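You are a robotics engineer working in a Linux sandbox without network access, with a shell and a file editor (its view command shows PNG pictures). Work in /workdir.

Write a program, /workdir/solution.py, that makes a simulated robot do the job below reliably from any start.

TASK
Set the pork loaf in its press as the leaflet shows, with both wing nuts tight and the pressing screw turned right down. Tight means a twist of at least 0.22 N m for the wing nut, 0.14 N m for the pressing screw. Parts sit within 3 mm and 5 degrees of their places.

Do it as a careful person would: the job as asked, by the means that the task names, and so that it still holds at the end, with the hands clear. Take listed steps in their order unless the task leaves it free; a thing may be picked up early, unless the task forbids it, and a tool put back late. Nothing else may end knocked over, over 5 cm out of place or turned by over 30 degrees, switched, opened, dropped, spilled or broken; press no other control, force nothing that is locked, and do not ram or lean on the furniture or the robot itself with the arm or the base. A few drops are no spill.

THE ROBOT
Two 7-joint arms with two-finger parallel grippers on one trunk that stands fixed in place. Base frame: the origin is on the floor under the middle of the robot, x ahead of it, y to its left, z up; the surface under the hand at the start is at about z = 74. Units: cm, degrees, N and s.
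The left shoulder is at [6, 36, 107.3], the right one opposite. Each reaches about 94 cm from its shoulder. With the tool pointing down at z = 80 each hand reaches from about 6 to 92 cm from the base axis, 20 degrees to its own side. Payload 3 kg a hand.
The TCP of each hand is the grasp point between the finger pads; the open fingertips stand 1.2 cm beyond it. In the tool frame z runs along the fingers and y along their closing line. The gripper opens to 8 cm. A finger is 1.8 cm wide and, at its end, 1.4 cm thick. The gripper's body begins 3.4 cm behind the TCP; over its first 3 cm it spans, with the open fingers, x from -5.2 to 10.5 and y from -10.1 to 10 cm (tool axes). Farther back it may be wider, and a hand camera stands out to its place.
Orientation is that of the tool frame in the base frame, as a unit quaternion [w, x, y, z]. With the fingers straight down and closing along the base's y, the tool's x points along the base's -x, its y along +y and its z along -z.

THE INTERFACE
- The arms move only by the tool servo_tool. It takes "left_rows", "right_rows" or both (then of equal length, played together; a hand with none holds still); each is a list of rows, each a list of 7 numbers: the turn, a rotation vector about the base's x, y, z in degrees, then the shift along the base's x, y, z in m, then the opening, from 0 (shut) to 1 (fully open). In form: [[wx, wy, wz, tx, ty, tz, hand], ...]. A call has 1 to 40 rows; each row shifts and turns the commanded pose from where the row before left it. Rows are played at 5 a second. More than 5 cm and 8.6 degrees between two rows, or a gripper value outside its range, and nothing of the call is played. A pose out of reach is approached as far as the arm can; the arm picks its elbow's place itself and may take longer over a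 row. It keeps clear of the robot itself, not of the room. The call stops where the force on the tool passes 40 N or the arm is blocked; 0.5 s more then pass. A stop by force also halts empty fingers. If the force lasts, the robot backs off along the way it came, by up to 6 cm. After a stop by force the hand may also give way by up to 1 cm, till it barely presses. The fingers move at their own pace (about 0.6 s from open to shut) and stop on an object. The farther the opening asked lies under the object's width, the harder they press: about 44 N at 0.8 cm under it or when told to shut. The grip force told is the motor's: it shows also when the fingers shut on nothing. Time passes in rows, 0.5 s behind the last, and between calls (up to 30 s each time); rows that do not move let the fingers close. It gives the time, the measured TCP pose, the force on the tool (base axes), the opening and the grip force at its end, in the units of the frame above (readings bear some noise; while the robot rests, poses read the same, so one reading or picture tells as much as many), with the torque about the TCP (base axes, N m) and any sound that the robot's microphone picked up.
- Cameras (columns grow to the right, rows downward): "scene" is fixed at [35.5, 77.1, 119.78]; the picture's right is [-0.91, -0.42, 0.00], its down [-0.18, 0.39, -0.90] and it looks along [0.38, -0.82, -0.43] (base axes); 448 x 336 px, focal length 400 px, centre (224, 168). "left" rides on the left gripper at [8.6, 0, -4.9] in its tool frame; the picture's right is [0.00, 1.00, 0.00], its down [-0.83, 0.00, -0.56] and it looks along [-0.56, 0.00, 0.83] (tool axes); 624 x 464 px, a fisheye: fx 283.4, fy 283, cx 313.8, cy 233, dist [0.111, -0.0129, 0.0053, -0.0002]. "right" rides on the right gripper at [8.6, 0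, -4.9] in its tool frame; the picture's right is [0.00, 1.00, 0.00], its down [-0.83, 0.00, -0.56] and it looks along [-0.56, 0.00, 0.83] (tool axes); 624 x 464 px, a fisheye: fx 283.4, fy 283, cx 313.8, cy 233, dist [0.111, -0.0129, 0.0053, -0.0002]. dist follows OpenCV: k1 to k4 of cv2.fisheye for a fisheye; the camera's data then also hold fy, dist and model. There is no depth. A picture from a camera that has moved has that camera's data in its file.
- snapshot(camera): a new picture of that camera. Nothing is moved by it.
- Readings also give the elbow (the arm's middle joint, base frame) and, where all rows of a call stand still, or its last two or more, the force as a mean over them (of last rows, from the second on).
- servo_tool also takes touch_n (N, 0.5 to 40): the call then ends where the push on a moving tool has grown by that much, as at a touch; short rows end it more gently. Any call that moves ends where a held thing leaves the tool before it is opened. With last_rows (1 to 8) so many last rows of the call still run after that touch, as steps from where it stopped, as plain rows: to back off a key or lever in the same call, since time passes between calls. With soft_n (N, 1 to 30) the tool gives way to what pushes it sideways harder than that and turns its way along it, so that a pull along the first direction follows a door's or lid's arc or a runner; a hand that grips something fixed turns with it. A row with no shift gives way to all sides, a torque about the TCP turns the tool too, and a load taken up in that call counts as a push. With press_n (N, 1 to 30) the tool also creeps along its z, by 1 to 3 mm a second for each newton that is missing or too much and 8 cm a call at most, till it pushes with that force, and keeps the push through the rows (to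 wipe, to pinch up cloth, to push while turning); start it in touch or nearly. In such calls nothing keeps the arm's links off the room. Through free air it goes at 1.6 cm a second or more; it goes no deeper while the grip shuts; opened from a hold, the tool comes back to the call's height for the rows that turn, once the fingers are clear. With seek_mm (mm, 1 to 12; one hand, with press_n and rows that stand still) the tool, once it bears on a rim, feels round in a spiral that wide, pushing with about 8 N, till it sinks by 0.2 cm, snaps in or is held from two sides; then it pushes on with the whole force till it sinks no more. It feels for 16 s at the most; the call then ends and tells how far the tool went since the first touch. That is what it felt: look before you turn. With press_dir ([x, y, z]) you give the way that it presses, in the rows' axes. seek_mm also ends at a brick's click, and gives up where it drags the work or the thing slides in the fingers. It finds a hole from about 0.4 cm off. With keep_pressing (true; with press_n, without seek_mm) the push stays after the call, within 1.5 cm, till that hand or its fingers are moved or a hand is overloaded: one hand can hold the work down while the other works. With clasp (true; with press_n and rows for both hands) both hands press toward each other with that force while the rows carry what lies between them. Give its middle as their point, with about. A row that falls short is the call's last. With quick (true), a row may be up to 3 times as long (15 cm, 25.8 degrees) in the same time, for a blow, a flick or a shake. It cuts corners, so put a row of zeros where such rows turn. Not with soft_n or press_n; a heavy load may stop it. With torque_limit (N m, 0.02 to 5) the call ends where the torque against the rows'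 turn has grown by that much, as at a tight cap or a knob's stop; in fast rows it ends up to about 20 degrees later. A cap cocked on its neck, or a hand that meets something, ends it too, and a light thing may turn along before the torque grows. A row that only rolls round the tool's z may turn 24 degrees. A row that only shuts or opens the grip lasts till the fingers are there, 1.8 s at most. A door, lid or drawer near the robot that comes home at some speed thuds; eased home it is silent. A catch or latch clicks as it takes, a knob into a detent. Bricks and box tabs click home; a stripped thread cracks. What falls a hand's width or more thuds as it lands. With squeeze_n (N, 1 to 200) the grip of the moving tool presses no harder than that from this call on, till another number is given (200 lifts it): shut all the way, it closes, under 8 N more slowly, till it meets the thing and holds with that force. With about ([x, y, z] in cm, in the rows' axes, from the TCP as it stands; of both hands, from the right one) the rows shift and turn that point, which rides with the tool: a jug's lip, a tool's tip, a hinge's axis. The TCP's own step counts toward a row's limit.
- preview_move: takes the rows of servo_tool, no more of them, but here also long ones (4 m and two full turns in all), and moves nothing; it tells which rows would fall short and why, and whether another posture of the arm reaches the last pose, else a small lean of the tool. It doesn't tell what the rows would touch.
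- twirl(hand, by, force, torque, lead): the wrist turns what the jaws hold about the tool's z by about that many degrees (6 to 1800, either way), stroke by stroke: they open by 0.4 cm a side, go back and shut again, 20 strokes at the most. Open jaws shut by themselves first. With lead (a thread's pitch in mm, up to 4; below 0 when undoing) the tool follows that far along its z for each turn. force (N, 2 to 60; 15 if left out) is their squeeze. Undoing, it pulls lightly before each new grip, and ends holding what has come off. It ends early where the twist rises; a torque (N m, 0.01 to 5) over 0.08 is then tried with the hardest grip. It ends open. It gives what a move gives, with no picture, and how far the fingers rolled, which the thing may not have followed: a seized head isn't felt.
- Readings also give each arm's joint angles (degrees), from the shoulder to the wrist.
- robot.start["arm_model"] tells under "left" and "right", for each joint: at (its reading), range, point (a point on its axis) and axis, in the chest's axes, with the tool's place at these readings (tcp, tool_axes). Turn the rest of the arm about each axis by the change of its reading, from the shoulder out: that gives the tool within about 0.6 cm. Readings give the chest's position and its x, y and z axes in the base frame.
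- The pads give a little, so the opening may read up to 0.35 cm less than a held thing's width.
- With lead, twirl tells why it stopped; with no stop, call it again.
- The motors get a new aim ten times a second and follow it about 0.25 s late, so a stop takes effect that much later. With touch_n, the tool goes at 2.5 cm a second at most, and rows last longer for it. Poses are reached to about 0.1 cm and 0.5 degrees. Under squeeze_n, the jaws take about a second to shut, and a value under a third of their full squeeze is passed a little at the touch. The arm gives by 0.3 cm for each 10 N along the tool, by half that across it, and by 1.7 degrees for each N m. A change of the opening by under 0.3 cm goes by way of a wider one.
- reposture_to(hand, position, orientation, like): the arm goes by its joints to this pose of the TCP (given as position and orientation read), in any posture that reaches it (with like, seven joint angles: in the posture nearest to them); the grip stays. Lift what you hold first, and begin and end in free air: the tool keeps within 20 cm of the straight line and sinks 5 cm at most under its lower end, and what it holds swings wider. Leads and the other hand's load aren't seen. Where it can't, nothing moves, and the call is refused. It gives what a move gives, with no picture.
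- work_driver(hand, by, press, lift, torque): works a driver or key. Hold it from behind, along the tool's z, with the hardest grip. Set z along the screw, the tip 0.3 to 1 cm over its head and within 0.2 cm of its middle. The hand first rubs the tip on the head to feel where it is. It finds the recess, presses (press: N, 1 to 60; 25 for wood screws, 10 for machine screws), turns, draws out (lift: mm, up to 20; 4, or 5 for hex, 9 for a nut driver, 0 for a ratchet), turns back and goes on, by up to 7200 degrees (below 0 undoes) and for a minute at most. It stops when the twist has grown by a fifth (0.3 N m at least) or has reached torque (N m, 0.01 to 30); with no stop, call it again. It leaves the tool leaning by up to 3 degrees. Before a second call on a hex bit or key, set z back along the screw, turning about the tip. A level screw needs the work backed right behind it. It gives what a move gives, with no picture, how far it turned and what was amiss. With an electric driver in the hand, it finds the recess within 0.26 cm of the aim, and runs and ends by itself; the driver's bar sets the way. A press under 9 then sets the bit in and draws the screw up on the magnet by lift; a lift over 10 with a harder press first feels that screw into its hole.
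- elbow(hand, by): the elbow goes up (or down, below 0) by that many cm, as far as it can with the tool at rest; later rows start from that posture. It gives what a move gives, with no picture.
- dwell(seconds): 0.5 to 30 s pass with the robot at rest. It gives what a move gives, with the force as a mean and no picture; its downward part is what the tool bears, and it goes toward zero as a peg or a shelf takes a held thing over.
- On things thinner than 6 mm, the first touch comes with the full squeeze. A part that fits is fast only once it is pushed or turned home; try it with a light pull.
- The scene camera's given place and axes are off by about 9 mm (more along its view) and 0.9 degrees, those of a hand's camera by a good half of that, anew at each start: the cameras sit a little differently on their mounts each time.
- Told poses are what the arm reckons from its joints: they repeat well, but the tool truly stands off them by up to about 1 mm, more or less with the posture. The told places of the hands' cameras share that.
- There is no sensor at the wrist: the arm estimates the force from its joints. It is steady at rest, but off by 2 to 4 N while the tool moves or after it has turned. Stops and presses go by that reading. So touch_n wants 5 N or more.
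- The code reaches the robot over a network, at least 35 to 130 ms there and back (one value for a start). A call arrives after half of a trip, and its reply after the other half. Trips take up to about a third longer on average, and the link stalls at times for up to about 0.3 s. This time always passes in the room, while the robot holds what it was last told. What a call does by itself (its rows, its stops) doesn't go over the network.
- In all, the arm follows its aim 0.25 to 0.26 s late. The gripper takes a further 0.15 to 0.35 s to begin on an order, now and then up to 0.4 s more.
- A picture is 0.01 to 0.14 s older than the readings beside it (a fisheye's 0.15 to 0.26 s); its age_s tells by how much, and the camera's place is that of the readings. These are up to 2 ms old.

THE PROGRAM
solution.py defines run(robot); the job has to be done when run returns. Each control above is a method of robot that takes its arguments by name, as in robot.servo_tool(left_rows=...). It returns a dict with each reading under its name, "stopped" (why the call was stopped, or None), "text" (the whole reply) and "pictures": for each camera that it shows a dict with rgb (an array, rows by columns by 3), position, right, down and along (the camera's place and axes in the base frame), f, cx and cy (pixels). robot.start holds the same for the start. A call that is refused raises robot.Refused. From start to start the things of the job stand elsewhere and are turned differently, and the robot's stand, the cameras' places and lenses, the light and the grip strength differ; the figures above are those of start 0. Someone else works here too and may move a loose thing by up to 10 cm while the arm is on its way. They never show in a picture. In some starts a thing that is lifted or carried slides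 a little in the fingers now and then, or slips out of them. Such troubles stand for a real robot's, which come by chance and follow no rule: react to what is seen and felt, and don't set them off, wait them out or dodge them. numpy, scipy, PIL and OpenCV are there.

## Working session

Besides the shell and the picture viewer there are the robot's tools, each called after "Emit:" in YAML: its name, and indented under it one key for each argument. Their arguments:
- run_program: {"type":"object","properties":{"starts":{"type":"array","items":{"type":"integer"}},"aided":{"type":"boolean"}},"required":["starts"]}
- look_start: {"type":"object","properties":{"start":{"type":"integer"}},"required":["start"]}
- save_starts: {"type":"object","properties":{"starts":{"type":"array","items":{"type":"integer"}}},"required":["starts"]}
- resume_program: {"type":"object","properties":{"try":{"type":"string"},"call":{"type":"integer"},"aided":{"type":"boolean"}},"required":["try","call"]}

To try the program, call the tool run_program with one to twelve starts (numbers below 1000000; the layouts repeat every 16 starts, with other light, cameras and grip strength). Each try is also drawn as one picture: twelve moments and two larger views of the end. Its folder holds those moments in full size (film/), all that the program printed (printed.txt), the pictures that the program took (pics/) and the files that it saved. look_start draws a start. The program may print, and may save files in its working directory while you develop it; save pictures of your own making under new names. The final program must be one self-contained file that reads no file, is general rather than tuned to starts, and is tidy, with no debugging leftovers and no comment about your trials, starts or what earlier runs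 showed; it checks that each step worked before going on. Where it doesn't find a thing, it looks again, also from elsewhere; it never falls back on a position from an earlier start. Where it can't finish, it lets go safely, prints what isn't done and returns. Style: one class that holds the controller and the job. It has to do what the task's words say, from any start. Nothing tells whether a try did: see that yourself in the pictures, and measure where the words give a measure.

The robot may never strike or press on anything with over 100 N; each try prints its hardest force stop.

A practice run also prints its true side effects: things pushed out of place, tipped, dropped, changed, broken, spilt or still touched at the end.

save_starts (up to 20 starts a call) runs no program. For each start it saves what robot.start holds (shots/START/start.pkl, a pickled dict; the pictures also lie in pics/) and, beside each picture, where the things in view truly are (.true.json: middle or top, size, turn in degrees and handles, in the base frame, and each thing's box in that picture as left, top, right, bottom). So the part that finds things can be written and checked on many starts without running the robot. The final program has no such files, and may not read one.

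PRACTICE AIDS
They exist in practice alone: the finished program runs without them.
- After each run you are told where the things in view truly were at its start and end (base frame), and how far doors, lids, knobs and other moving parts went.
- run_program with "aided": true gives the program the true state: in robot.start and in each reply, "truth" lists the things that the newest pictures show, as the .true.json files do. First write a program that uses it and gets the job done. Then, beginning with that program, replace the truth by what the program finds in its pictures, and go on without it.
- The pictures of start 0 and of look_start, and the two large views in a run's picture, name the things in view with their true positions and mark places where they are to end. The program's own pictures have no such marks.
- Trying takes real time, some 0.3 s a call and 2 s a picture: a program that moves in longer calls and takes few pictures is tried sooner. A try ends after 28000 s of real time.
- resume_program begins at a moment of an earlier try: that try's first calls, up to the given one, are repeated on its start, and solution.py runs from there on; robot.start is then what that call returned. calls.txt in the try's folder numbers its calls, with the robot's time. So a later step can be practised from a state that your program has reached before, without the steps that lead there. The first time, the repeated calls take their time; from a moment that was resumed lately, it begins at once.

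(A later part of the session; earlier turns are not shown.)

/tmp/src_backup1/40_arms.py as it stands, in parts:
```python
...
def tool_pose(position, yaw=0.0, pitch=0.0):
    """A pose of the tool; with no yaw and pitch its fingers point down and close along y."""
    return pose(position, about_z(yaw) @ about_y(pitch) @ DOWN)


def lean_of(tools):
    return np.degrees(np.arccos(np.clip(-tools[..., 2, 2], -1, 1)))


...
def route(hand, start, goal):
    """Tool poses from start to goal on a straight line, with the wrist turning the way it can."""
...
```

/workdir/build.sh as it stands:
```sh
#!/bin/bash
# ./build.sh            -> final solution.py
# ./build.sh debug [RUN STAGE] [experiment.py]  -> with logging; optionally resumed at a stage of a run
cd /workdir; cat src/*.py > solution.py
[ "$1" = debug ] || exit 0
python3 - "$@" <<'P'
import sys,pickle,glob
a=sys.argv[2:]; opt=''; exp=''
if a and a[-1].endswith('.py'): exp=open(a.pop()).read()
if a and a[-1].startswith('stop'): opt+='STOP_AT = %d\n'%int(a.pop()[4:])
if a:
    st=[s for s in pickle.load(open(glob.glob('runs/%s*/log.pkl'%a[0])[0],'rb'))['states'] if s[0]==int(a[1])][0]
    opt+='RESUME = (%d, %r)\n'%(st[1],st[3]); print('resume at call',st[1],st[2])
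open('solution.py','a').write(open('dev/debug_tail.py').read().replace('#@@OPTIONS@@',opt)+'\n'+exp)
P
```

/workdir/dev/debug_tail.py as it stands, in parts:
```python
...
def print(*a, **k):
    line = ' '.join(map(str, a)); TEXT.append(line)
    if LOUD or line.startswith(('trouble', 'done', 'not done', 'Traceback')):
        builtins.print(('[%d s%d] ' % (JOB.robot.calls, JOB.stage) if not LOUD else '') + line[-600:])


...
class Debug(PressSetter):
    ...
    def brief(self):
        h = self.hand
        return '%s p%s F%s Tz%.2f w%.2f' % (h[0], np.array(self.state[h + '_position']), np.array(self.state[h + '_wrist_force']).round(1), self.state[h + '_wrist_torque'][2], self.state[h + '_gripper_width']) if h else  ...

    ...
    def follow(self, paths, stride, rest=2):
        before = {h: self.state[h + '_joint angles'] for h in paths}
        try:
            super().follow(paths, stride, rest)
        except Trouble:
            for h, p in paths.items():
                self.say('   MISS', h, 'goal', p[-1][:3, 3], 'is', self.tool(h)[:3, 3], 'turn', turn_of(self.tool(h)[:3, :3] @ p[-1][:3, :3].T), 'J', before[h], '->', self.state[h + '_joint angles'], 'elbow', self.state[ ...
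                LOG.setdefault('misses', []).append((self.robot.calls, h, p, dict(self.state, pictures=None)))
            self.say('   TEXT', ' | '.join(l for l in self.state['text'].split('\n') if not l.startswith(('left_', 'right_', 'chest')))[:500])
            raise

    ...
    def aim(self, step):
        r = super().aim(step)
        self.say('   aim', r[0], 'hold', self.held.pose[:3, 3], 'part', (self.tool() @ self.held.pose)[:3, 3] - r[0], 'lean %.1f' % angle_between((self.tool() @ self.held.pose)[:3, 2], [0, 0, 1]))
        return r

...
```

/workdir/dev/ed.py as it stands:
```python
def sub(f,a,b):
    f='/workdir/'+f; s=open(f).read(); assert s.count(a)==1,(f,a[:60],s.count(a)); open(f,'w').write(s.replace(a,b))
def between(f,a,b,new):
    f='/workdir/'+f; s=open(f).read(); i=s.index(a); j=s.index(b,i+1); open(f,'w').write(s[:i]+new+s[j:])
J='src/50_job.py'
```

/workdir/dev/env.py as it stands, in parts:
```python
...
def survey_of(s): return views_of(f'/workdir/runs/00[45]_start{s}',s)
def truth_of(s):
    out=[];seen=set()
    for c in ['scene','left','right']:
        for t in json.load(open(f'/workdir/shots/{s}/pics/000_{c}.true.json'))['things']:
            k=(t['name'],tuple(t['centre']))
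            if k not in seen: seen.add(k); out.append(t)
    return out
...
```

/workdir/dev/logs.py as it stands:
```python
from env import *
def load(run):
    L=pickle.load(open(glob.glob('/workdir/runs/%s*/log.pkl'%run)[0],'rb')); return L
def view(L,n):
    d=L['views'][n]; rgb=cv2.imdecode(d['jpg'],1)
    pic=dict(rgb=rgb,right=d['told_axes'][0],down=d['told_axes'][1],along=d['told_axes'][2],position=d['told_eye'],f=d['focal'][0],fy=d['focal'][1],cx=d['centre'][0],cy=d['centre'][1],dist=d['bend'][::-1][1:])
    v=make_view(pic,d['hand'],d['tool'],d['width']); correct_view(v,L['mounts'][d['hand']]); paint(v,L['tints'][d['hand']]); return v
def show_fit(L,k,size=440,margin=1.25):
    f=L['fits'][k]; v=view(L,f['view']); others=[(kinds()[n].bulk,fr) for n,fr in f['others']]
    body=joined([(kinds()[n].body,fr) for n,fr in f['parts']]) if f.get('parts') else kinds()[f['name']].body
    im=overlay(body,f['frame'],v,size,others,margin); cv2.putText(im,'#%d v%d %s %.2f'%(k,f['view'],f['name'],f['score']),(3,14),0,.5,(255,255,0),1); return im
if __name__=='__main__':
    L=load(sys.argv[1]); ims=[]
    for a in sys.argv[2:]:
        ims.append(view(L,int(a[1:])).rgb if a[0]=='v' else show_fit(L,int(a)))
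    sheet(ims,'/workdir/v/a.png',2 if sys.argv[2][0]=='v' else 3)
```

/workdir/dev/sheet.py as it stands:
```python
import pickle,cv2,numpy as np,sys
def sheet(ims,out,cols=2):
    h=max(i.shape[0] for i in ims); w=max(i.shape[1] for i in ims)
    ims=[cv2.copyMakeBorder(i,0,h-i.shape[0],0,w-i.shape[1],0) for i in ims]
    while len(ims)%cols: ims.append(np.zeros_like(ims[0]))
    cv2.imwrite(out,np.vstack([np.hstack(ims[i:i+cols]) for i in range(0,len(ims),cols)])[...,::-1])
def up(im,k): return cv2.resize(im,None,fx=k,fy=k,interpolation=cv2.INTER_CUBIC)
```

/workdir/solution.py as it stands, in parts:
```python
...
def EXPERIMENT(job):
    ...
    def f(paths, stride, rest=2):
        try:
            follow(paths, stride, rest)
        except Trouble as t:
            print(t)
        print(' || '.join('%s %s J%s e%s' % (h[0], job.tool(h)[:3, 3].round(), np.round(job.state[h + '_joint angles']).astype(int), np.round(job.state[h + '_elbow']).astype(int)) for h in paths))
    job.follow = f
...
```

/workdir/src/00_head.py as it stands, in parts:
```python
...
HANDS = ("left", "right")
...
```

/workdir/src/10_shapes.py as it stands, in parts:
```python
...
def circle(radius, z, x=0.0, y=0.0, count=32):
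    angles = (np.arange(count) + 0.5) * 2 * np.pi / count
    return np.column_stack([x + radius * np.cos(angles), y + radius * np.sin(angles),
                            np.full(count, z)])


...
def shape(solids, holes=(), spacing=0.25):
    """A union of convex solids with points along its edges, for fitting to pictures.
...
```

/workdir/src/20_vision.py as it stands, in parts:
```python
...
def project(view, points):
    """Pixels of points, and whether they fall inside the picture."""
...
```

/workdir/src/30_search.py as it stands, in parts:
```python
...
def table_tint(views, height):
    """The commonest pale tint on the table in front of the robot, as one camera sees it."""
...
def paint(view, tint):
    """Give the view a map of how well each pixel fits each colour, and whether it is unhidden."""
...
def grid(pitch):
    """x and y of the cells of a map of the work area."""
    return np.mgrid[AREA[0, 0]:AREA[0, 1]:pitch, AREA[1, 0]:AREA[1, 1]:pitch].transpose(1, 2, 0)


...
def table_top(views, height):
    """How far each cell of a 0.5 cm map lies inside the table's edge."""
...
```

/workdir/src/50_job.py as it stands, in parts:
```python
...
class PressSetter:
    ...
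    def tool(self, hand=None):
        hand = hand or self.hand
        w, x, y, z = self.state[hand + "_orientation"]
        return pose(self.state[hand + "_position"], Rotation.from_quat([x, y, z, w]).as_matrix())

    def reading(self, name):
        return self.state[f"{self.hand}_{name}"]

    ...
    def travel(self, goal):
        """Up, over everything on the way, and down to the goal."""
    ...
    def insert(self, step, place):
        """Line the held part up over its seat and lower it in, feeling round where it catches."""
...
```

```bash
cd /workdir && grep -v "ROLL" runs/022_start19/log.txt | cut -c1-170 | head -40; python3 - <<'E'
import pickle
s=pickle.load(open('/workdir/shots/0/start.pkl','rb'))
import pprint; pprint.pprint(s['arm_model'])
E
```

```text
sweep 0
l [ 56.  40. 104.] J[  0  -1  -4 122  -1  68  -4] e[ 14  37 139] || r [ 56. -40. 104.] J[ -1   0  -4 122  -1  68  -4] e[ 14 -37 139]
l [ 72.  44. 102.] J[-3 34 -5 75  1 86 -8] e[ 30  38 129] || r [ 72. -44. 102.] J[-3 33 -4 76  1 85 -7] e[ 30 -38 129]
l [ 72.  36. 103.] J[-13  22  12  95   6  64 -94] e[ 25  39 134] || r [ 72. -36. 103.] J[-14  22  13  95   5  63 -94] e[ 25 -39 134]
l [ 68.  26. 104.] J[  -6   13   18  109  -14   53 -121] e[ 21  35 136] || r [ 68. -26. 104.] J[  -7   13   19  109  -15   54 -121] e[ 21 -35 136]
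l [ 68.  24. 104.] J[  9  28   7  82 -13  88 -27] e[ 28  32 131] || r [ 68. -24. 104.] J[  8  27   8  83 -13  88 -27] e[ 27 -32 132]
l [ 70.  24. 104.] J[16 19 -6 97  2 64 84] e[ 24  32 134] || r [ 70. -24. 104.] J[16 20 -6 97  2 63 84] e[ 24 -32 134]
l [ 66.   5. 105.] J[19 30  9 77  0 82 28] e[ 27  27 130] || r [ 45. -41. 104.] J[  8 -26 -14 149  -7  57  -1] e[  0 -39 139]
r [ 66.  -5. 105.] J[24 30  3 78  3 81 26] e[ 27 -26 131] || l [ 45.  41. 104.] J[  0 -25  -7 149  -4  56  -5] e[  0  37 139]
r [ 63.   6. 100.] J[28 33 10 83 -6 65 -1] e[ 26 -23 129]
sweep 1
r [ 45. -41. 104.] J[  5 -25 -12 149  -7  56  -2] e[  0 -38 139]
l [ 52.  40. 104.] J[ -1  -7  -5 130   2  67  15] e[ 10  37 140] || r [ 52. -40. 104.] J[  5  -8 -10 130   2  66  16] e[ 10 -37 140]
l [ 68.  44. 102.] J[-3 25 -6 89  6 81 11] e[ 27  38 132] || r [ 68. -44. 102.] J[  1  25 -11  89   8  81  10] e[ 27 -37 132]
l [ 68.  36. 103.] J[ -9  13   8 109  10  55 -75] e[ 21  37 136] || r [ 68. -36. 103.] J[ -4  13   2 109  11  55 -76] e[ 21 -37 136]
l [ 64.  26. 104.] J[ -1   7  14 115 -14  56 -98] e[ 18  34 138] || r [ 64. -26. 104.] J[  4   8   9 115 -13  56 -98] e[ 18 -34 138]
l [ 64.  24. 104.] J[ 7 22  6 92 -6 86 -8] e[ 25  33 134] || r [ 64. -24. 104.] J[11 22  2 91 -4 87 -9] e[ 25 -32 134]
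l [ 66.  24. 104.] J[ 16  12  -6 107   2  61 107] e[ 21  33 136] || r [ 66. -24. 104.] J[ 20  12 -10 107   2  60 107] e[ 20 -32 136]
l [ 62.   5. 105.] J[19 21  9 92  5 73 48] e[ 23  29 134] || r [ 45. -41. 104.] J[ 16 -27 -23 149 -12  57   2] e[  0 -41 139]
r [ 62.  -5. 105.] J[31 21 -5 92 10 74 45] e[ 23 -27 134] || l [ 45.  41. 104.] J[  1 -25  -8 149  -4  56  -4] e[  0  37 139]
r [ 63.   6. 100.] J[34 32  2 83 -2 65 -3] e[ 26 -22 130]
sweep 2
r [ 45. -41. 104.] J[ 11 -26 -18 149  -9  57   0] e[  0 -40 139]
l [ 54.  40. 104.] J[  5  -4  -8 126  -5  67 -19] e[ 12  37 139] || r [ 54. -40. 104.] J[ 16  -5 -20 127  -6  67 -18] e[ 12 -37 139]
l [ 70.  44. 102.] J[  2  28  -9  84  -2  81 -25] e[ 28  37 131] || r [ 70. -44. 102.] J[ 10  30 -19  84   3  81 -27] e[ 29 -35 131]
l [ 70.  36. 103.] J[ -10   20    8   98    7   66 -113] e[ 24  38 134] || r [ 70. -36. 103.] J[  -1   20   -1   97   11   66 -115] e[ 25 -37 134]
l [ 66.  26. 104.] J[  -4    8   15  116  -10   48 -141] e[ 18  35 137] || r [ 66. -26. 104.] J[   6    8    5  116   -8   48 -142] e[ 18 -34 138]
l [ 66.  24. 104.] J[ 10  21   7  94 -17  80 -41] e[ 24  32 134] || r [ 66. -24. 104.] J[ 20  21  -5  94 -13  80 -44] e[ 24 -30 134]
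l [ 68.  24. 104.] J[ 15  16  -4 102   2  62  67] e[ 22  32 136] || r [ 68. -24. 104.] J[ 25  17 -15 102   5  63  64] e[ 22 -31 135]
l [ 64.   5. 105.] J[22 27  8 83 -2 80 12] e[ 26  27 132] || r [ 45. -41. 104.] J[ 19 -28 -25 149 -13  57   4] e[ -1 -42 139]
r [ 64.  -5. 105.] J[ 36  27 -10  82   6  81   7] e[ 25 -25 132] || l [ 45.  41. 104.] J[  2 -25  -9 149  -4  56  -4] e[  0  38 139]
r [ 63.   6. 100.] J[40 32 -5 83  2 65 -5] e[ 25 -21 130]
sweep 3
r [ 45. -41. 104.] J[ 17 -27 -24 149 -13  57   2] e[ -1 -42 139]
l [ 56.  40. 104.] J[  4   0  -8 122  -1  68  -4] e[ 14  37 139] || r [ 56. -40. 104.] J[ 21   0 -26 122  -1  69  -3] e[ 14 -37 139]
l [ 72.  44. 102.] J[ 0 34 -9 75  3 86 -8] e[ 30  37 129] || r [ 72. -44. 102.] J[ 12  36 -26  76  12  87 -14] e[ 31 -34 128]
l [ 72.  36. 103.] J[-10  22   9  95   8  64 -95] e[ 25  38 134] || r [ 72. -36. 103.] J[   4   22   -8   95   14   64 -100] e[ 25 -36 134]
l [ 68.  26. 104.] J[  -3   13   15  109  -14   54 -121] e[ 21  35 136] || r [ 68. -26. 104.] J[  13   12   -2  109   -9   52 -124] e[ 20 -33 137]
l [ 68.  24. 104.] J[ 11  28   4  83 -12  88 -28] e[ 27  31 132] || r [ 68. -24. 104.] J[ 25  28 -14  82  -4  87 -33] e[ 27 -29 131]
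l [ 70.  24. 104.] J[18 19 -9 97  3 63 84] e[ 24  32 134] || r [ 70. -24. 104.] J[ 36  22 -30  96  12  65  79] e[ 23 -28 134]
{'left': {'at': [9.62, -14.04, 7.02, 146.18, 2.29, 47.81, 14.88],
          'axis': [[0.0, 0.0, -1.0],
                   [0.1671, 0.9859, 0.0],
                   [0.2392, -0.0405, -0.9701],
                   [0.2828, 0.9587, 0.0297],
                   [-0.7157, 0.1903, 0.672],
                   [0.257, 0.9664, 0.0001],
                   [0.0005, -0.0002, 1.0]],
          'point': [[6.0, 36.0, 0.0],
                    [6.0, 36.0, 0.0],
                    [-1.56, 37.28, 30.66],
                    [6.1, 34.96, 32.64],
                    [38.86, 25.91, 12.94],
                    [38.86, 25.91, 12.94],
                    [47.35, 23.65, 2.24]],
          'range': [[-164.0, 164.0],
                    [-99.0, 99.0],
                    [-164.0, 164.0],
                    [6.0, 174.0],
                    [-164.0, 164.0],
                    [-33.0, 179.0],
                    [-209.0, 119.0]],
          'slides': [False, False, False, False, False, False, False],
          'tcp': [47.35, 23.65, -7.76],
          'tool_axes': [[-1.0, 0.0002, 0.0005],
                        [0.0002, 1.0, 0.0002],
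                        [-0.0005, 0.0002, -1.0]]},
 'right': {'at': [4.76, 0.23, -0.92, 129.13, 0.01, 50.66, 3.88],
           'axis': [[0.0, 0.0, 1.0],
                    [-0.083, 0.9966, 0.0],
                    [0.004, 0.0003, 1.0],
                    [-0.067, 0.9978, -0.0001],
                    [0.7714, 0.0517, -0.6342],
                    [-0.0668, 0.9978, 0.0001],
                    [-0.0004, 0.0001, -1.0]],
           'point': [[6.0, -36.0, 0.0],
                     [6.0, -36.0, 0.0],
                     [6.13, -35.99, 31.6],
                     [14.36, -35.44, 31.57],
                     [49.2, -33.1, 13.59],
                     [49.2, -33.1, 13.59],
                     [57.98, -32.51, 2.89]],
           'range': [[-164.0, 164.0],
                     [-99.0, 99.0],
                     [-164.0, 164.0],
                     [6.0, 174.0],
                     [-164.0, 164.0],
                     [-33.0, 179.0],
                     [-209.0, 119.0]],
           'slides': [False, False, False, False, False, False, False],
           'tcp': [57.97, -32.51, -7.11],
           'tool_axes': [[-1.0, 0.0008, 0.0004],
                         [0.0008, 1.0, 0.0001],
                         [-0.0004, 0.0001, -1.0]]}}
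```

```bash
cd /workdir && cat > dev/x_wind.py <<'E'
LOUD = True
def EXPERIMENT(job):
    job.table, job.inside = 74, np.ones(grid(0.5).shape[:2])
    job.look = lambda hand=None: None
    job.travel = lambda goal: job.follow({job.hand: route(job.hand, job.tool(), goal)}, 4.0)
    def show(label, h='right'):
        extra = ' | '.join(l for l in job.state['text'].split('\n') if not l.startswith(('left', 'right', 'chest')))[:200]
        print(label, '%s %s J%s e%s' % (h[0], job.tool(h)[:3, 3], np.round(job.state[h + '_joint angles']).astype(int), np.round(job.state[h + '_elbow'], 1)), 'lean %.1f' % lean_of(job.tool(h)), extra)
    def wind(n):
        for k in range(n):
            for p in ((45, -41, 104), (66, -50, 104), (66, 0, 104)):
                job.travel(tool_pose(p))
    job.hand = 'right'
    for goal in ((64, 0, 100), (45, -41, 104), (55, -30, 95)):
        wind(3); job.travel(tool_pose(goal)); show('wound')
        for k in range(2):
            try:
                job.state = job.robot.elbow(hand='right', by=10); show('elbow')
            except job.robot.Refused as r:
                print('refused', r)
    for goal in ((64, 0, 100), (45, -41, 104), (55, -30, 95)):
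        wind(3); job.travel(tool_pose(goal)); show('wound')
        for k in range(2):
            like = list(job.reading('joint angles')); like[0] += like[2]; like[2] = 0; like[4] = 0
            try:
                job.state = job.robot.reposture_to(hand='right', position=job.reading('position'), orientation=job.reading('orientation'), like=like); show('repost')
            except job.robot.Refused as r:
                print('refused', r)
E
./build.sh debug dev/x_wind.py
```

```text
(no output)
```

Emit:
run_program:
  starts: [19]

```text
start 19: the program ran to its end; ended at 8 s after 3 calls; force stops 1, the hardest at 40 N; side effects: none; picture: runs/023_start19/film.png
truly, at the start (base frame, cm): press foot middle [63.6, -1.2, 82.0], turned -87.0 degrees; steel mould middle [79.9, 26.3, 79.3], turned -35.0 degrees; wrapped pork loaf middle [82.8, 40.5, 78.7], turned -155.0 degrees; press plunger middle [62.4, 33.6, 76.3], turned -147.0 degrees; cross bar middle [55.4, -33.8, 75.1], turned 126.0 degrees; spacer tube middle [66.2, 17.9, 80.8], turned -86.0 degrees; spacer tube middle [78.2, 18.7, 80.8], turned -86.0 degrees; wing nut middle [69.6, -34.1, 75.9], turned -154.0 degrees; wing nut middle [68.0, -47.7, 75.9], turned -102.0 degrees; pressing screw middle [54.7, -19.8, 77.0], turned 168.0 degrees; bamboo board middle [71.5, 28.8, 75.9], turned -86.0 degrees; bamboo board middle [70.4, -33.9, 75.7], turned -80.0 degrees; leaflet middle [97.9, -4.7, 87.3], turned -92.0 degrees
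truly, at the end (base frame, cm): press foot middle [63.6, -1.2, 82.0], turned -87.0 degrees; steel mould middle [79.9, 26.3, 79.3], turned -35.0 degrees; wrapped pork loaf middle [82.8, 40.5, 78.7], turned -155.0 degrees; press plunger middle [62.4, 33.6, 76.3], turned -147.0 degrees; cross bar middle [55.4, -33.8, 75.1], turned 126.0 degrees; spacer tube middle [66.2, 17.9, 80.8], turned -86.0 degrees; spacer tube middle [78.2, 18.7, 80.8], turned -86.0 degrees; wing nut middle [69.6, -34.1, 75.9], turned -154.0 degrees; wing nut middle [68.0, -47.7, 75.9], turned -102.0 degrees; pressing screw middle [54.7, -19.8, 77.0], turned 168.0 degrees; bamboo board middle [71.5, 28.8, 75.9], turned -86.0 degrees; leaflet middle [97.9, -4.7, 87.3], turned -92.0 degrees; bamboo board middle [70.4, -33.9, 75.7], turned -80.0 degrees
[3 t8]    play {} r p[ 66.03  -1.31 104.02] F[0.3 0.6 1.9] Tz-0.12 w7.99 stopped in row 15 (right hand): the force on the tool passed its limit at 40 N (the readings are from after th 
[3 t8]    MISS right goal [ 66.   0. 104.] is [ 66.03  -1.31 104.02] turn [0.11 0.   0.34] J [-3.6, 13.4, -10.3, 105.9, 2.7, 60.9, -14.9] -> [25.0, 27.5, 6.3, 84.9, -3.1, 67.7, 31.4] elbow [25.42, -25.9, 131.6] model twist 31
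[3 t8]    TEXT t: 8.2 | right joints allow a turn about the tool's z of: [90.0, -260.0] | stops so far: 1, the hardest at 40 N | stopped in row 15 (right hand): the force on the tool passed its limit at 40 N (the readings are from after the stop) (hand on the other arm); the commanded pose is now the measured one
b.follow({job.hand: route(job.hand, job.tool(), goal)}, 4.0)
                              ~~~~~~~~~~^^^^^^^^^^^^^^^^^^^^^^^^^^^^^^^^^^^^^^^^^^^^^^^^^^^^
  File "solution.py", line 1932, in follow
    super().follow(paths, stride, rest)
    ~~~~~~~~~~~~~~^^^^^^^^^^^^^^^^^^^^^
  File "solution.py", line 1243, in follow
    raise Trouble(f"the arm was stopped: {stopped}")
<run_path>.Trouble: the arm was stopped: stopped in row 15 (right hand): the force on the tool passed its limit at 40 N (the readings are from after the stop) (hand on the other arm); the commanded pose is now the measured one

[3 t8] end, cpu 0
```

```bash
cd /workdir && python3 - <<'E'
import sys; sys.path.insert(0,'dev')
from ed import *
sub('dev/x_wind.py',"    job.hand = 'right'\n    for goal","    job.hand = 'left'; job.travel(tool_pose((45, 45, 104)))\n    job.hand = 'right'\n    for goal")
E
./build.sh debug dev/x_wind.py; for s in 0 4 7 14; do python3 - <<E
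import pickle
s=pickle.load(open('/workdir/shots/$s/start.pkl','rb')); print(s['left_position'], s['right_position'], s['pictures']['scene']['position'])
E
done
```

```text
[47.36, 23.66, 99.53] [57.96, -32.52, 100.19] [ 35.5   77.1  119.78]
[52.51, 35.86, 98.7] [56.26, -14.37, 103.99] [ 16.01 -69.02 117.47]
[64.44, 14.42, 102.93] [31.28, -69.51, 98.49] [ 28.84  71.23 129.93]
[52.2, 20.54, 104.03] [52.77, -18.81, 108.84] [ 32.89 -70.38 119.44]
```

Emit:
run_program:
  starts: [19]

```text
start 19: the program ran to its end; ended at 200 s after 73 calls; force stops 0; side effects: none; picture: runs/024_start19/film.png
truly, at the start (base frame, cm): press foot middle [63.6, -1.2, 82.0], turned -87.0 degrees; steel mould middle [79.9, 26.3, 79.3], turned -35.0 degrees; wrapped pork loaf middle [82.8, 40.5, 78.7], turned -155.0 degrees; press plunger middle [62.4, 33.6, 76.3], turned -147.0 degrees; cross bar middle [55.4, -33.8, 75.1], turned 126.0 degrees; spacer tube middle [66.2, 17.9, 80.8], turned -86.0 degrees; spacer tube middle [78.2, 18.7, 80.8], turned -86.0 degrees; wing nut middle [69.6, -34.1, 75.9], turned -154.0 degrees; wing nut middle [68.0, -47.7, 75.9], turned -102.0 degrees; pressing screw middle [54.7, -19.8, 77.0], turned 168.0 degrees; bamboo board middle [71.5, 28.8, 75.9], turned -86.0 degrees; bamboo board middle [70.4, -33.9, 75.7], turned -80.0 degrees; leaflet middle [97.9, -4.7, 87.3], turned -92.0 degrees
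truly, at the end (base frame, cm): press foot middle [63.6, -1.2, 82.0], turned -87.0 degrees; steel mould middle [79.9, 26.3, 79.3], turned -35.0 degrees; wrapped pork loaf middle [82.8, 40.5, 78.7], turned -155.0 degrees; press plunger middle [62.4, 33.6, 76.3], turned -147.0 degrees; cross bar middle [55.4, -33.8, 75.1], turned 126.0 degrees; spacer tube middle [66.2, 17.9, 80.8], turned -86.0 degrees; spacer tube middle [78.2, 18.7, 80.8], turned -86.0 degrees; wing nut middle [69.6, -34.1, 75.9], turned -154.0 degrees; wing nut middle [68.0, -47.7, 75.9], turned -102.0 degrees; pressing screw middle [54.7, -19.8, 77.0], turned 168.0 degrees; bamboo board middle [70.4, -33.9, 75.7], turned -80.0 degrees; bamboo board middle [71.5, 28.8, 75.9], turned -86.0 degrees
wound r [ 63.99  -0.05 100.04] J[38 27 -8 91  4 62 29] e[ 23.7 -23.4 131.6] lean 0.3 t: 32.4
elbow r [ 63.99  -0.05 100.05] J[38 27 -8 91  4 62 29] e[ 23.7 -23.4 131.6] lean 0.3 t: 33.2
elbow r [ 63.99  -0.05 100.05] J[38 27 -8 91  4 62 29] e[ 23.7 -23.4 131.6] lean 0.3 t: 34.1
wound r [ 44.98 -40.98 103.96] J[ 49 -41 -52 147 -35  65  21] e[ -0.2 -53.1 134.4] lean 0.2 t: 66.7
elbow r [ 44.98 -40.94 103.94] J[ 17 -27 -24 149 -13  57   3] e[ -0.4 -41.4 138.9] lean 0.2 t: 68.3
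elbow r [ 45.   -40.96 103.99] J[ -6 -25  -1 149  -1  56  -6] e[  0.1 -35.6 139.4] lean 0.2 t: 69.6
wound r [ 55.01 -30.03  95.1 ] J[ 18   1 -11 137   0  42   7] e[ 14.7 -34.9 138.8] lean 0.2 t: 99.2
elbow r [ 55.01 -30.01  95.09] J[ 18   1 -11 137   0  42   7] e[ 14.7 -34.8 138.8] lean 0.2 t: 100.1
elbow r [ 55.01 -30.01  95.09] J[ 18   1 -11 137   0  42   7] e[ 14.7 -34.8 138.8] lean 0.2 t: 101.0
wound r [ 63.98  -0.09 100.05] J[ 53  29 -26  92  14  62  23] e[ 22.  -20.7 131.3] lean 0.3 t: 130.0
repost r [ 64.    -0.07 100.04] J[31 27  1 92 -1 61 32] e[ 24.5 -24.7 131.8] lean 0.4 t: 131.5
repost r [ 63.99  -0.09 100.02] J[31 27  1 92 -1 61 32] e[ 24.5 -24.7 131.8] lean 0.2 t: 132.3
wound r [ 45.   -41.02 103.93] J[ 35 -33 -41 148 -24  60  12] e[ -0.6 -47.2 137.2] lean 0.3 t: 165.1
repost r [ 45.04 -41.   103.92] J[  8 -26 -15 149  -8  56  -1] e[ -0.2 -39.  139.2] lean 0.2 t: 166.7
repost r [ 45.03 -41.   103.94] J[ -5 -25  -2 149  -1  56  -7] e[  0.1 -35.8 139.4] lean 0.2 t: 167.8
wound r [ 55.05 -30.02  95.04] J[ 20   1 -13 137   0  42   7] e[ 14.7 -34.8 138.8] lean 0.0 t: 197.4
repost r [ 55.06 -30.    95.04] J[ 20   1 -13 137   0  42   7] e[ 14.7 -34.8 138.8] lean 0.0 t: 198.6
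repost r [ 55.06 -30.    95.04] J[ 20   1 -13 137   0  42   7] e[ 14.7 -34.8 138.8] lean 0.0 t: 199.7
[73 t200] end, cpu 0
```

```bash
cd /workdir
cat dev/env.py | head -70; cat dev/t_survey.py; python3 - <<'E'
import cv2,numpy as np
ims=[cv2.imread('/workdir/shots/%d/pics/000_scene.png'%s) for s in range(16)]
ims=[cv2.resize(i,(400,300)) for i in ims]
for k,i in enumerate(ims): cv2.putText(i,str(k),(4,20),0,.7,(0,255,255),2)
cv2.imwrite('/workdir/v/a.png',np.vstack([np.hstack(ims[r*4:r*4+4]) for r in range(4)]))
E
```

```text
import sys,glob,pickle,json,time; sys.path.insert(0,'/workdir/dev')
from sheet import *
np.set_printoptions(linewidth=200,suppress=True,precision=2)
for f in sorted(glob.glob('/workdir/src/[0-4]*.py')): exec(compile(open(f).read(),f,'exec'))
CAL=pickle.load(open('/workdir/dev/cal.pkl','rb'))
RC=np.array([[0,1,0],[-.8272,0,-.5619],[-.5619,0,.8272]])
def views_of(path,s):
    out=[]
    for sh in pickle.load(open(glob.glob(path)[0]+'/shots.pkl','rb')):
        h=sh['cam']; p=sh['pic']
        R=Rotation.from_matrix(np.array([p['right'],p['down'],p['along']]).T@RC).as_matrix()
        v=make_view(p,h,pose(p['position']-R@[8.6,0,-4.9],R),sh['read'][h+'_gripper_width']); v.tag=sh['tag']
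        correct_view(v,CAL[s][:6] if h=='left' else CAL[s][6:12]); out.append(v)
    return out
def survey_of(s): return views_of(f'/workdir/runs/00[45]_start{s}',s)
def truth_of(s):
    out=[];seen=set()
    for c in ['scene','left','right']:
        for t in json.load(open(f'/workdir/shots/{s}/pics/000_{c}.true.json'))['things']:
            k=(t['name'],tuple(t['centre']))
            if k not in seen: seen.add(k); out.append(t)
    return out
def overlay(body,frame,v,size=300,others=(),margin=1.25):
    P,px,n=outline(body,frame,v,others,limit=400)
    if len(px)==0: return np.zeros((size,size,3),np.uint8)
    c=(px.min(0)+px.max(0))/2; r=(px.max(0)-px.min(0)).max()/2*margin+4; k=size/2/r
    im=cv2.warpAffine(v.rgb,np.array([[k,0,size/2-k*c[0]],[0,k,size/2-k*c[1]]]),(size,size),flags=cv2.INTER_CUBIC)
    for q in (px-c)*k+size/2: cv2.circle(im,(int(q[0]*16),int(q[1]*16)),12,(0,255,255),-1,cv2.LINE_AA,4)
    return im
def ortho(v,frame,w,h,k=100,cx=0,cy=0,grid=True):
    X,Y=np.meshgrid(cx+np.arange(-w/2,w/2,1/k),cy-np.arange(-h/2,h/2,1/k))
    im=sample(v.rgb,project(v,carried(frame,np.stack([X,Y,0*X],-1)))[0],cv2.INTER_CUBIC)
    if grid:
        m=((abs(X-np.round(X/grid)*grid)<.5/k+1e-6)|(abs(Y-np.round(Y/grid)*grid)<.5/k+1e-6)); im[m]=im[m]//2+np.array([0,127,127],np.uint8)
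    return im
"""python t_survey.py SURVEYS starts... : the controller's survey on the recorded sweeps"""
import sys; sys.path.insert(0,'/workdir/dev')
from env import *
exec(compile(open('/workdir/src/50_job.py').read(),'job','exec'))
NAME={'press foot':'foot','steel mould':'mould','wrapped pork loaf':'loaf','press plunger':'plunger','cross bar':'bar','spacer tube':'tube','wing nut':'nut','pressing screw':'screw','bamboo board':'board'}
_search=search; COL={}
def search(kind,*a):
    r=_search(kind,*a); COL.setdefault(kind.name,[]).append(r.colour if r else -1); return r
for s in map(int,sys.argv[2:]):
    V=survey_of(s); t0=time.time(); job=PressSetter(Record(start={})); job.sweep=lambda:V; job.surveys=int(sys.argv[1]); COL.clear()
    mounting_errors=lambda views:dict(left=CAL[s][:6],right=CAL[s][6:12])
    try: job.survey()
    except Trouble as e: print(e)
    T=truth_of(s); out=[]
    for r in job.things:
        if r.frame is None: out.append('%s NONE c%.2f'%(r.name,COL[r.name].pop(0))); continue
        c=carried(r.frame,kinds()[r.name].body.middle); ts=[t for t in T if NAME.get(t['name'],'leaflet')==r.name]
        tilt=angle_between(r.frame[:3,2],[0,0,1]); txt='%s %.2f c%.2f'%(r.name[:3],r.score,COL[r.name].pop(0))
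        if ts:
            t=min(ts,key=lambda t:np.linalg.norm(c-t['centre'])); e=np.linalg.norm((c-t['centre'])[:2 if r.name=='board' else 3]); dt=min(abs(tilt-t['tilt']),abs(180-tilt-t['tilt']))
            dy=wrapped(2*(heading(r.frame[:3,0])-t['yaw']))/2 if r.name in('board','foot','bar','nut','screw') else 0
            txt+=' !e%.1f t%.0f y%.0f'%(e,dt,dy) if e>.25 or dt>3 or abs(dy)>5 else ''
        out.append(txt)
    print(s,'%.0fs'%(time.time()-t0),' '.join(out),flush=True)
```

View /workdir/v/a.png

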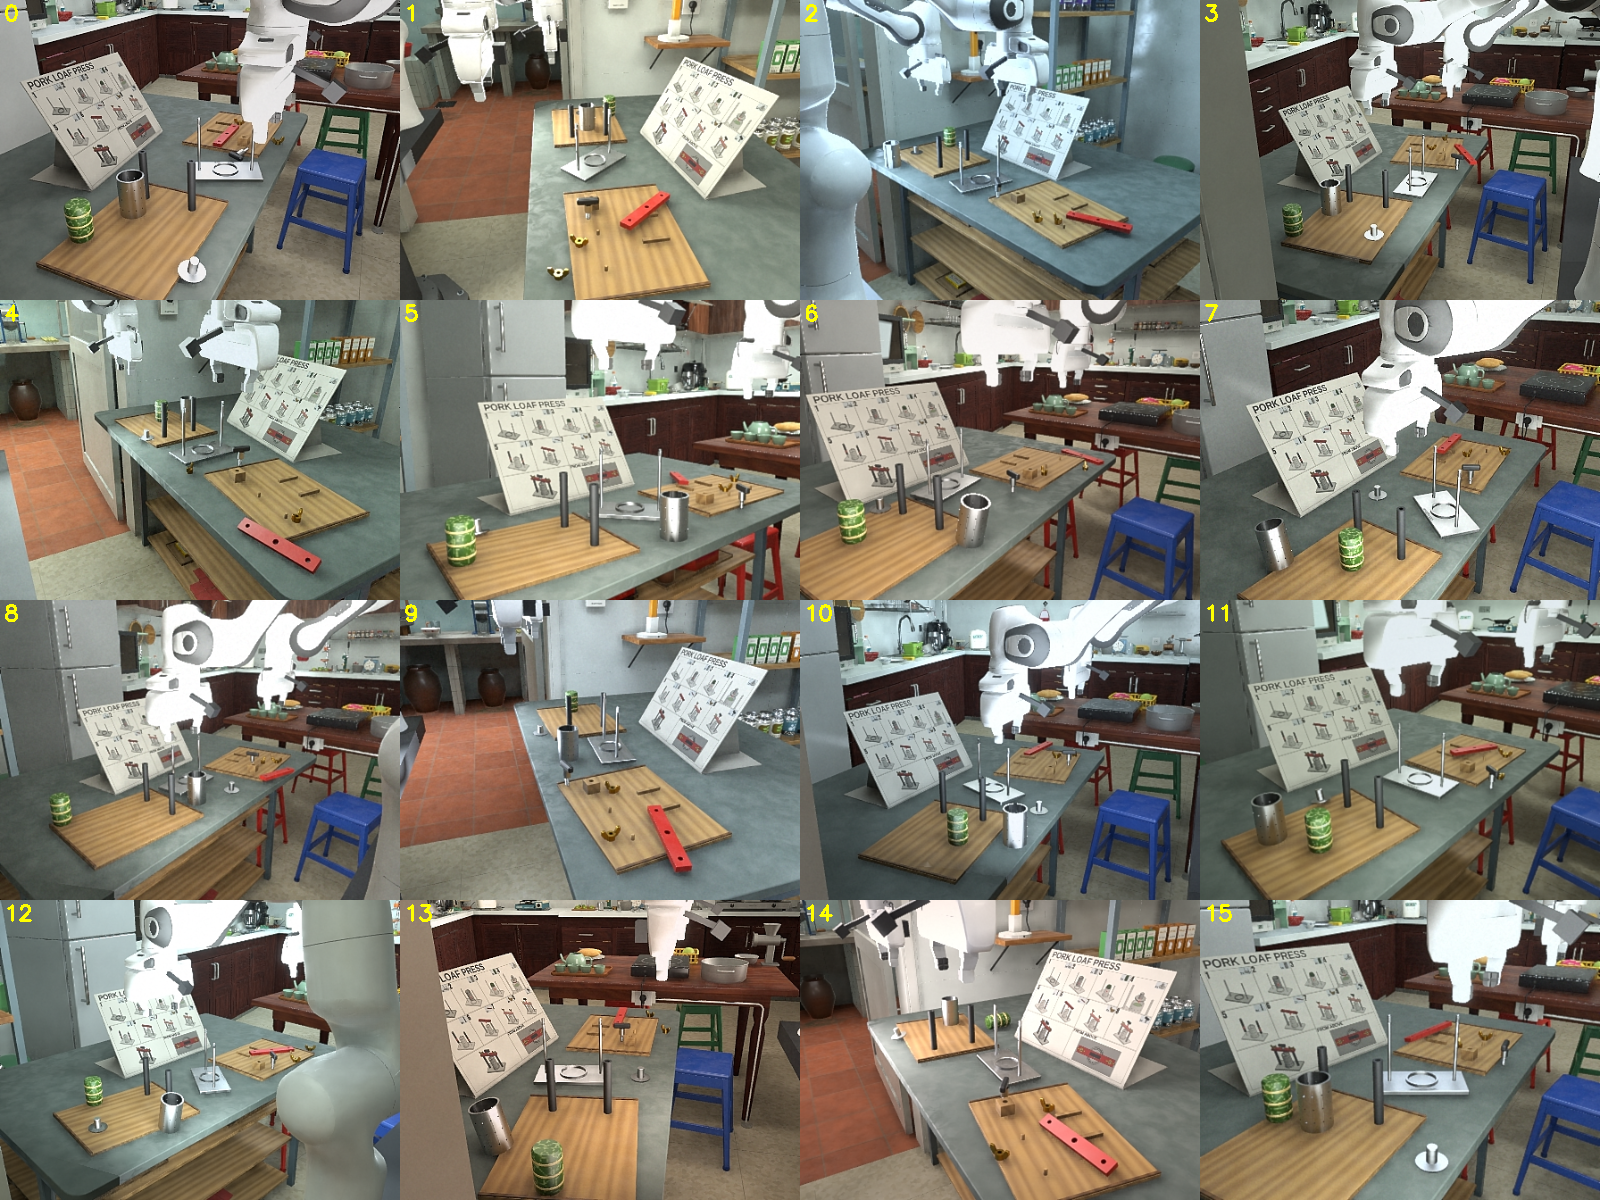

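```bash
cd /workdir/dev && cat > /tmp/t_sides.py <<'E'
import sys; sys.path.insert(0,'/workdir/dev')
from env import *
for s in range(16):
    V=survey_of(s)
    for h in HANDS:
        t=table_tint([v for v in V if v.hand==h],74)
        for v in V:
            if v.hand==h: paint(v,t)
    ins=table_top(V,74); g=grid(.5)[ins>0]
    T=truth_of(s); ys=[t['centre'][1] for t in T if 'board' not in t['name']]; xs=[t['centre'][0] for t in T]
    print(s,'x',g[:,0].min(),g[:,0].max(),'y',g[:,1].min(),g[:,1].max(),'things y %.0f %.0f x %.0f'%(min(ys),max(ys),min(xs)))
E
OMP_NUM_THREADS=1 python3 /tmp/t_sides.py; cat ../src/20_vision.py
```

```text
0 x 51.5 115.5 y -61.0 58.0 things y -37 36 x 56
1 x 56.5 115.5 y -66.0 52.5 things y -47 33 x 63
2 x 51.5 115.5 y -61.0 55.5 things y -47 37 x 55
3 x 51.5 115.5 y -61.5 57.0 things y -48 40 x 55
4 x 51.5 115.5 y -41.5 75.5 things y -29 52 x 58
5 x 51.5 115.5 y -61.5 58.0 things y -46 40 x 58
6 x 51.5 115.5 y -51.5 68.0 things y -40 40 x 55
7 x 56.5 115.5 y -66.5 52.5 things y -49 28 x 66
8 x 51.5 115.5 y -51.5 67.5 things y -29 51 x 54
9 x 51.5 115.5 y -61.5 57.5 things y -47 36 x 57
10 x 51.0 115.5 y -56.0 62.5 things y -44 33 x 55
11 x 51.5 115.5 y -61.5 57.5 things y -38 33 x 55
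12 x 51.5 115.5 y -61.5 57.5 things y -51 40 x 57
13 x 51.5 115.5 y -56.5 62.5 things y -46 48 x 55
14 x 51.5 115.5 y -51.5 67.5 things y -27 47 x 57
15 x 51.5 115.5 y -56.5 62.5 things y -32 29 x 55


# ---------------------------------------------------------------- pictures

def make_view(picture, hand, tool, width):
    """A fisheye picture with its camera, its colours and its map of colour gradients."""
    axes = Rotation.from_matrix([picture["right"], picture["down"], picture["along"]]).as_matrix()
    rgb = np.asarray(picture["rgb"])
    smooth = cv2.GaussianBlur(rgb.astype(np.float32), (0, 0), 0.7)
    smooth *= 110 / max(20.0, np.median(smooth[60:-120, 100:-100]))
    dx = cv2.Scharr(smooth, -1, 1, 0, scale=1 / 32)
    dy = cv2.Scharr(smooth, -1, 0, 1, scale=1 / 32)
    tensor = np.dstack([(dx * dx).mean(2), (dx * dy).mean(2), (dy * dy).mean(2)])
    noise = np.sqrt(np.percentile((tensor[..., 0] + tensor[..., 2])[60:-120, 100:-100], 30))
    eye = np.array(picture["position"], float)
    return Record(hand=hand, rgb=rgb, colour=smooth, tensor=tensor, noise=noise, tool=tool,
                  width=width, told_eye=eye, told_axes=axes, eye=eye, axes=axes,
                  focal=np.array([picture["f"], picture["fy"]]),
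                  centre=np.array([picture["cx"], picture["cy"]]),
                  bend=np.array([1, *picture["dist"]])[::-1])


def correct_view(view, error):
    """Apply a camera's mounting error: a shift and a turn in the camera's axes."""
    view.eye = view.told_eye + error[:3] @ view.told_axes
    view.axes = spin(error[3:]) @ view.told_axes


def project(view, points):
    """Pixels of points, and whether they fall inside the picture."""
    local = (points - view.eye) @ view.axes.T
    off_axis = np.hypot(local[..., 0], local[..., 1]) + 1e-9
    angle = np.arctan2(off_axis, local[..., 2])
    scale = angle * np.polyval(view.bend, angle * angle) / off_axis
    pixels = local[..., :2] * scale[..., None] * view.focal + view.centre
    rows, columns = view.rgb.shape[:2]
    inside = ((angle < 1.05) & (pixels[..., 0] > 4) & (pixels[..., 0] < columns - 5)
              & (pixels[..., 1] > 4) & (pixels[..., 1] < rows - 5))
    return pixels, inside


def sight_lines(view, pixels):
    """Unit directions of pixels in the camera's axes."""
    flat = (pixels - view.centre) / view.focal
    radius = np.linalg.norm(flat, axis=-1, keepdims=True) + 1e-9
    angles = np.linspace(0, 1.5, 600)
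    angle = np.interp(radius, angles * np.polyval(view.bend, angles ** 2), angles)
    return np.concatenate([flat * np.sin(angle) / radius, np.cos(angle)], -1)


def sample(image, pixels, how=cv2.INTER_LINEAR):
    return cv2.remap(image, pixels.astype(np.float32), None, how, borderMode=cv2.BORDER_REPLICATE)


def in_sight(view, points, others):
    """Which points neither the hand nor these other things hide from the camera."""
    seen = np.ones(len(points), bool)
    for other, place in [(hand_shape(round(view.width, 1)), view.tool), *others]:
        back = inverse(place)
        seen[seen] = ~hidden(other, carried(back, points[seen]), carried(back, view.eye))
    return seen


def outline(body, frame, view, others=(), limit=260):
    """The body's edge points that the view can see: places, pixels and normals in the picture."""
    eye = carried(inverse(frame), view.eye)
    sights = eye - body.points
    first, second = (body.first * sights).sum(1) > 0, (body.second * sights).sum(1) > 0
    chosen = np.flatnonzero((first != second) | (body.sharp & first))
    points = carried(frame, body.points[chosen])
    pixels, seen = project(view, points)
    steps = project(view, points + 0.05 * body.tangents[chosen] @ frame[:3, :3].T)[0] - pixels
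    spans = np.linalg.norm(steps, axis=1) / 0.05 * body.lengths[chosen]
    seen &= ~hidden(body, body.points[chosen], eye)
    seen[seen] = in_sight(view, points[seen], others)
    covered = np.cumsum(spans * seen)
    if len(covered) == 0 or covered[-1] < 20:
        return np.zeros((0, 3)), np.zeros((0, 2)), np.zeros((0, 2))
    count = int(min(limit, covered[-1] / 2))
    picks = np.unique(np.searchsorted(covered, (np.arange(count) + 0.5) * covered[-1] / count))
    return points[picks], pixels[picks], unit(steps[picks, ::-1] * [1, -1])


def edge_profiles(view, pixels, normals, offsets):
    """Gradient across each point's edge along its normal, and how much of an edge that is (0-1)."""
    tensor = sample(view.tensor, pixels[:, None] + offsets[:, None] * normals[:, None],
                    cv2.INTER_CUBIC)
    nx, ny = normals[:, :1], normals[:, 1:]
    across = tensor[..., 0] * nx * nx + 2 * tensor[..., 1] * nx * ny + tensor[..., 2] * ny * ny
    along = tensor[..., 0] + tensor[..., 2] - across
    clean = np.maximum(across - 3 * np.maximum(along, 0), 0)
    return np.sqrt(np.maximum(across, 0)), clean / (clean + (1.5 + 1.5 * view.noise) ** 2)


def edge_peaks(view, pixels, normals, reach, count=6):
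    """The strongest edges near each point along its normal: their offsets and weights."""
    offsets = np.arange(-reach, reach + 0.1, 0.5)
    slope, weight = edge_profiles(view, pixels, normals, offsets)
    before, here, after = slope[:, :-2], slope[:, 1:-1], slope[:, 2:]
    weight = weight[:, 1:-1] * ((here > before) & (here >= after))
    bias = 0.25 * (after - before) / np.maximum(2 * here - before - after, 1e-6)
    best = np.argsort(-weight, 1)[:, :count]
    return (np.take_along_axis(offsets[1:-1] + np.clip(bias, -0.3, 0.3), best, 1),
            np.take_along_axis(weight, best, 1))


def nudged(frame, pivot, step):
    """The frame shifted by step[:3] and turned by step[3:] degrees about the pivot."""
    turn = spin(step[3:])
    return pose(pivot + step[:3] + turn @ (frame[:3, 3] - pivot), turn @ frame[:3, :3])


def edge_terms(body, frame, views, others, pivot, reach):
    """For all seen edge points: how a small move shifts them, and the edges found near them."""
    terms = []
    for view in views:
        points, pixels, normals = outline(body, frame, view, others)
        if len(points):
            rates = np.column_stack([((project(view, points + 0.01 * axis)[0] - pixels)
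                                      * normals).sum(1) / 0.01 for axis in np.eye(3)])
            rates = np.hstack([rates, np.radians(np.cross(points - pivot, rates))])
            terms.append((rates, *edge_peaks(view, pixels, normals, reach)))
    return [np.concatenate(column) for column in zip(*terms)]


def best_move(rates, offsets, weights, spread, reach):
    """The move within the spread that lays most points on edges, by narrowing random search."""
    random = np.random.default_rng(0)
    keep = random.permutation(len(rates))[:350]
    rates, offsets, weights = rates[keep] @ spread, offsets[keep], weights[keep]
    grid = np.arange(-reach - 2, reach + 2.1, 0.5)
    rows = np.arange(len(rates)) * len(grid)
    moves = random.normal(size=(1500, spread.shape[1]))
    moves[0] = 0
    for blur, jitter in ((2.0, 0.4), (1.5, 0.2), (1.0, 0.1), (0.8, 0.05), (0.8, 0.0)):
        closeness = np.exp(-0.5 * ((grid[:, None] - offsets[:, None]) / blur) ** 2)
        table = (weights[:, None] * closeness).max(2).ravel()
        cells = np.clip((moves @ rates.T - grid[0]) * 2 + 0.5, 0, len(grid) - 1).astype(int)
        merit = table[cells + rows].mean(1) - 0.004 * (moves ** 2).sum(1)
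        elite = moves[np.argsort(-merit)[:30]]
        children = np.repeat(elite, 20, 0)
        moves = np.vstack([elite, children + jitter * random.normal(size=children.shape)])
    return spread @ elite[0]


def fit(body, frame, views, spread, others=(), pivot=None):
    """Fit a body's pose to the edges in the views.

    spread is a 6 x n matrix whose columns are the likely moves (cm and degrees, about the
    pivot). Gives the pose, the share of its edge points that lie on edges, and their number.
    """
    pivot = carried(frame, body.middle) if pivot is None else pivot
    start, move = frame, np.zeros(spread.shape[1])
    terms = edge_terms(body, frame, views, others, pivot, 3)
    if not terms:
        return Record(frame=frame, score=0.0, count=0)
    sway = np.percentile(np.linalg.norm(terms[0] @ spread, axis=1), 80)
    if sway > 1.2:
        reach = int(min(2.5 * sway + 2, 24))
        terms = edge_terms(body, frame, views, others, pivot, reach)
        move = np.linalg.pinv(spread) @ best_move(*terms, spread, reach)
    for blur in (1.5, 1.0, 0.7):
        frame = nudged(start, pivot, spread @ move)
        terms = edge_terms(body, frame, views, others, pivot + (spread @ move)[:3], 4)
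        if not terms:
            return Record(frame=frame, score=0.0, count=0)
        rates, offsets, weights = terms
        rates, step = rates @ spread, np.zeros_like(move)
        for _ in range(6):
            near = weights * np.exp(-0.5 * ((offsets - (rates @ step)[:, None]) / blur) ** 2)
            pull = near / (near.sum(1, keepdims=True) + 0.2) * TRUST / blur ** 2
            step = np.linalg.solve((rates.T * pull.sum(1)) @ rates + np.eye(len(move)),
                                   rates.T @ (pull * offsets).sum(1) - move)
        move = move + step
    support = (weights * np.exp(-0.5 * (offsets - (rates @ step)[:, None]) ** 2)).max(1)
    return Record(frame=nudged(start, pivot, spread @ move), score=support.mean(), count=len(rates))


def leeway(shift, turn, axes=None):
    """Spread for fit: likely shifts (cm) and turns (degrees) along the given axes."""
    axes = np.eye(3) if axes is None else axes
    return block_diag(axes * np.maximum(shift, 1e-3), axes * np.maximum(turn, 1e-3))
```

```bash
cd /workdir/dev && cat > /tmp/t_hold.py <<'E'
import sys; sys.path.insert(0,'/workdir/dev')
from logs import *
import collections
for run in sorted(glob.glob('/workdir/runs/0*/log.pkl')):
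    name=run.split('/')[-2]
    try: L=pickle.load(open(run,'rb'))
    except Exception as e: continue
    out=collections.defaultdict(list); seen=set()
    for k,f in enumerate(L['fits']):
        d=L['views'][f['view']]
        if f.get('pivot') is not None and np.allclose(f['pivot'],d['tool'][:3,3]) and f['view'] not in seen:
            seen.add(f['view']); out[f['name']].append('%.2f'%f['score'])
    if out: print(name,' '.join('%s:%s'%(n[:3],','.join(v[:6])) for n,v in out.items()))
E
OMP_NUM_THREADS=1 python3 /tmp/t_hold.py
```

```text
007_start9 mou:0.75,0.78,0.73 loa:0.67,0.70 plu:0.56,0.56
008_start2 mou:0.85,0.84,0.83,0.84,0.82,0.82
008_start9 mou:0.75,0.80 loa:0.78,0.78 plu:0.61,0.70 tub:0.81,0.81,0.82,0.81,0.79,0.81 bar:0.82,0.82
009_start2 mou:0.81,0.78,0.81,0.82,0.83,0.83 loa:0.84,0.84
010_start3 mou:0.79,0.83 loa:0.81,0.78 plu:0.72,0.67 tub:0.84,0.84,0.75,0.74 bar:0.81,0.84
010_start9 mou:0.85,0.82 loa:0.84,0.81 plu:0.81,0.81 tub:0.78,0.76,0.74,0.76 bar:0.79,0.80
011_start3 nut:0.62,0.66
012_start3 nut:0.63,0.66,0.70,0.67 scr:0.64
014_start3 nut:0.65,0.64
016_start3 nut:0.62,0.64,0.65,0.64 scr:0.71,0.76
017_start3 scr:0.69
018_start16 mou:0.79,0.76 loa:0.79,0.80 plu:0.71,0.75 tub:0.84,0.81,0.83,0.84 bar:0.82,0.78 nut:0.68,0.68,0.64,0.66 scr:0.67,0.62,0.58,0.58
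018_start19 mou:0.78,0.79 loa:0.82,0.82 plu:0.77,0.77 tub:0.74,0.77,0.72,0.72 bar:0.82,0.80,0.82,0.86,0.85 nut:0.65,0.66,0.68,0.69
018_start20 mou:0.33,0.35,0.34,0.45,0.45,0.43 loa:0.80,0.81 plu:0.81,0.82 tub:0.80,0.77,0.84,0.79
018_start22 mou:0.81,0.81 loa:0.72,0.72 plu:0.63,0.66 tub:0.85,0.84,0.69,0.68 bar:0.90,0.90 nut:0.65,0.64
```

```bash
cd /workdir/dev && cat > /tmp/t_wall.py <<'E'
import sys; sys.path.insert(0,'/workdir/dev')
from env import *
ims=[]
for s in (1,7):
    V=[v for v in survey_of(s) if v.hand=='left']
    for v in (V[2],V[5]):
        im=v.rgb.copy()
        for z,c in ((74,(255,255,0)),(104,(255,0,0))):
            for x in (40,45,50,55):
                for y in (50,55,60,65):
                    p,ok=project(v,np.array([[x,y,z]],float))
                    if ok[0]:
                        cv2.circle(im,tuple(int(a) for a in p[0]),2,c,-1); cv2.putText(im,'%d,%d'%(x,y),tuple(int(a)+2 for a in p[0]),0,.3,c,1)
        ims.append(im)
sheet(ims,'/workdir/v/a.png',2)
E
OMP_NUM_THREADS=1 python3 /tmp/t_wall.py
```

```text
(no output)
```

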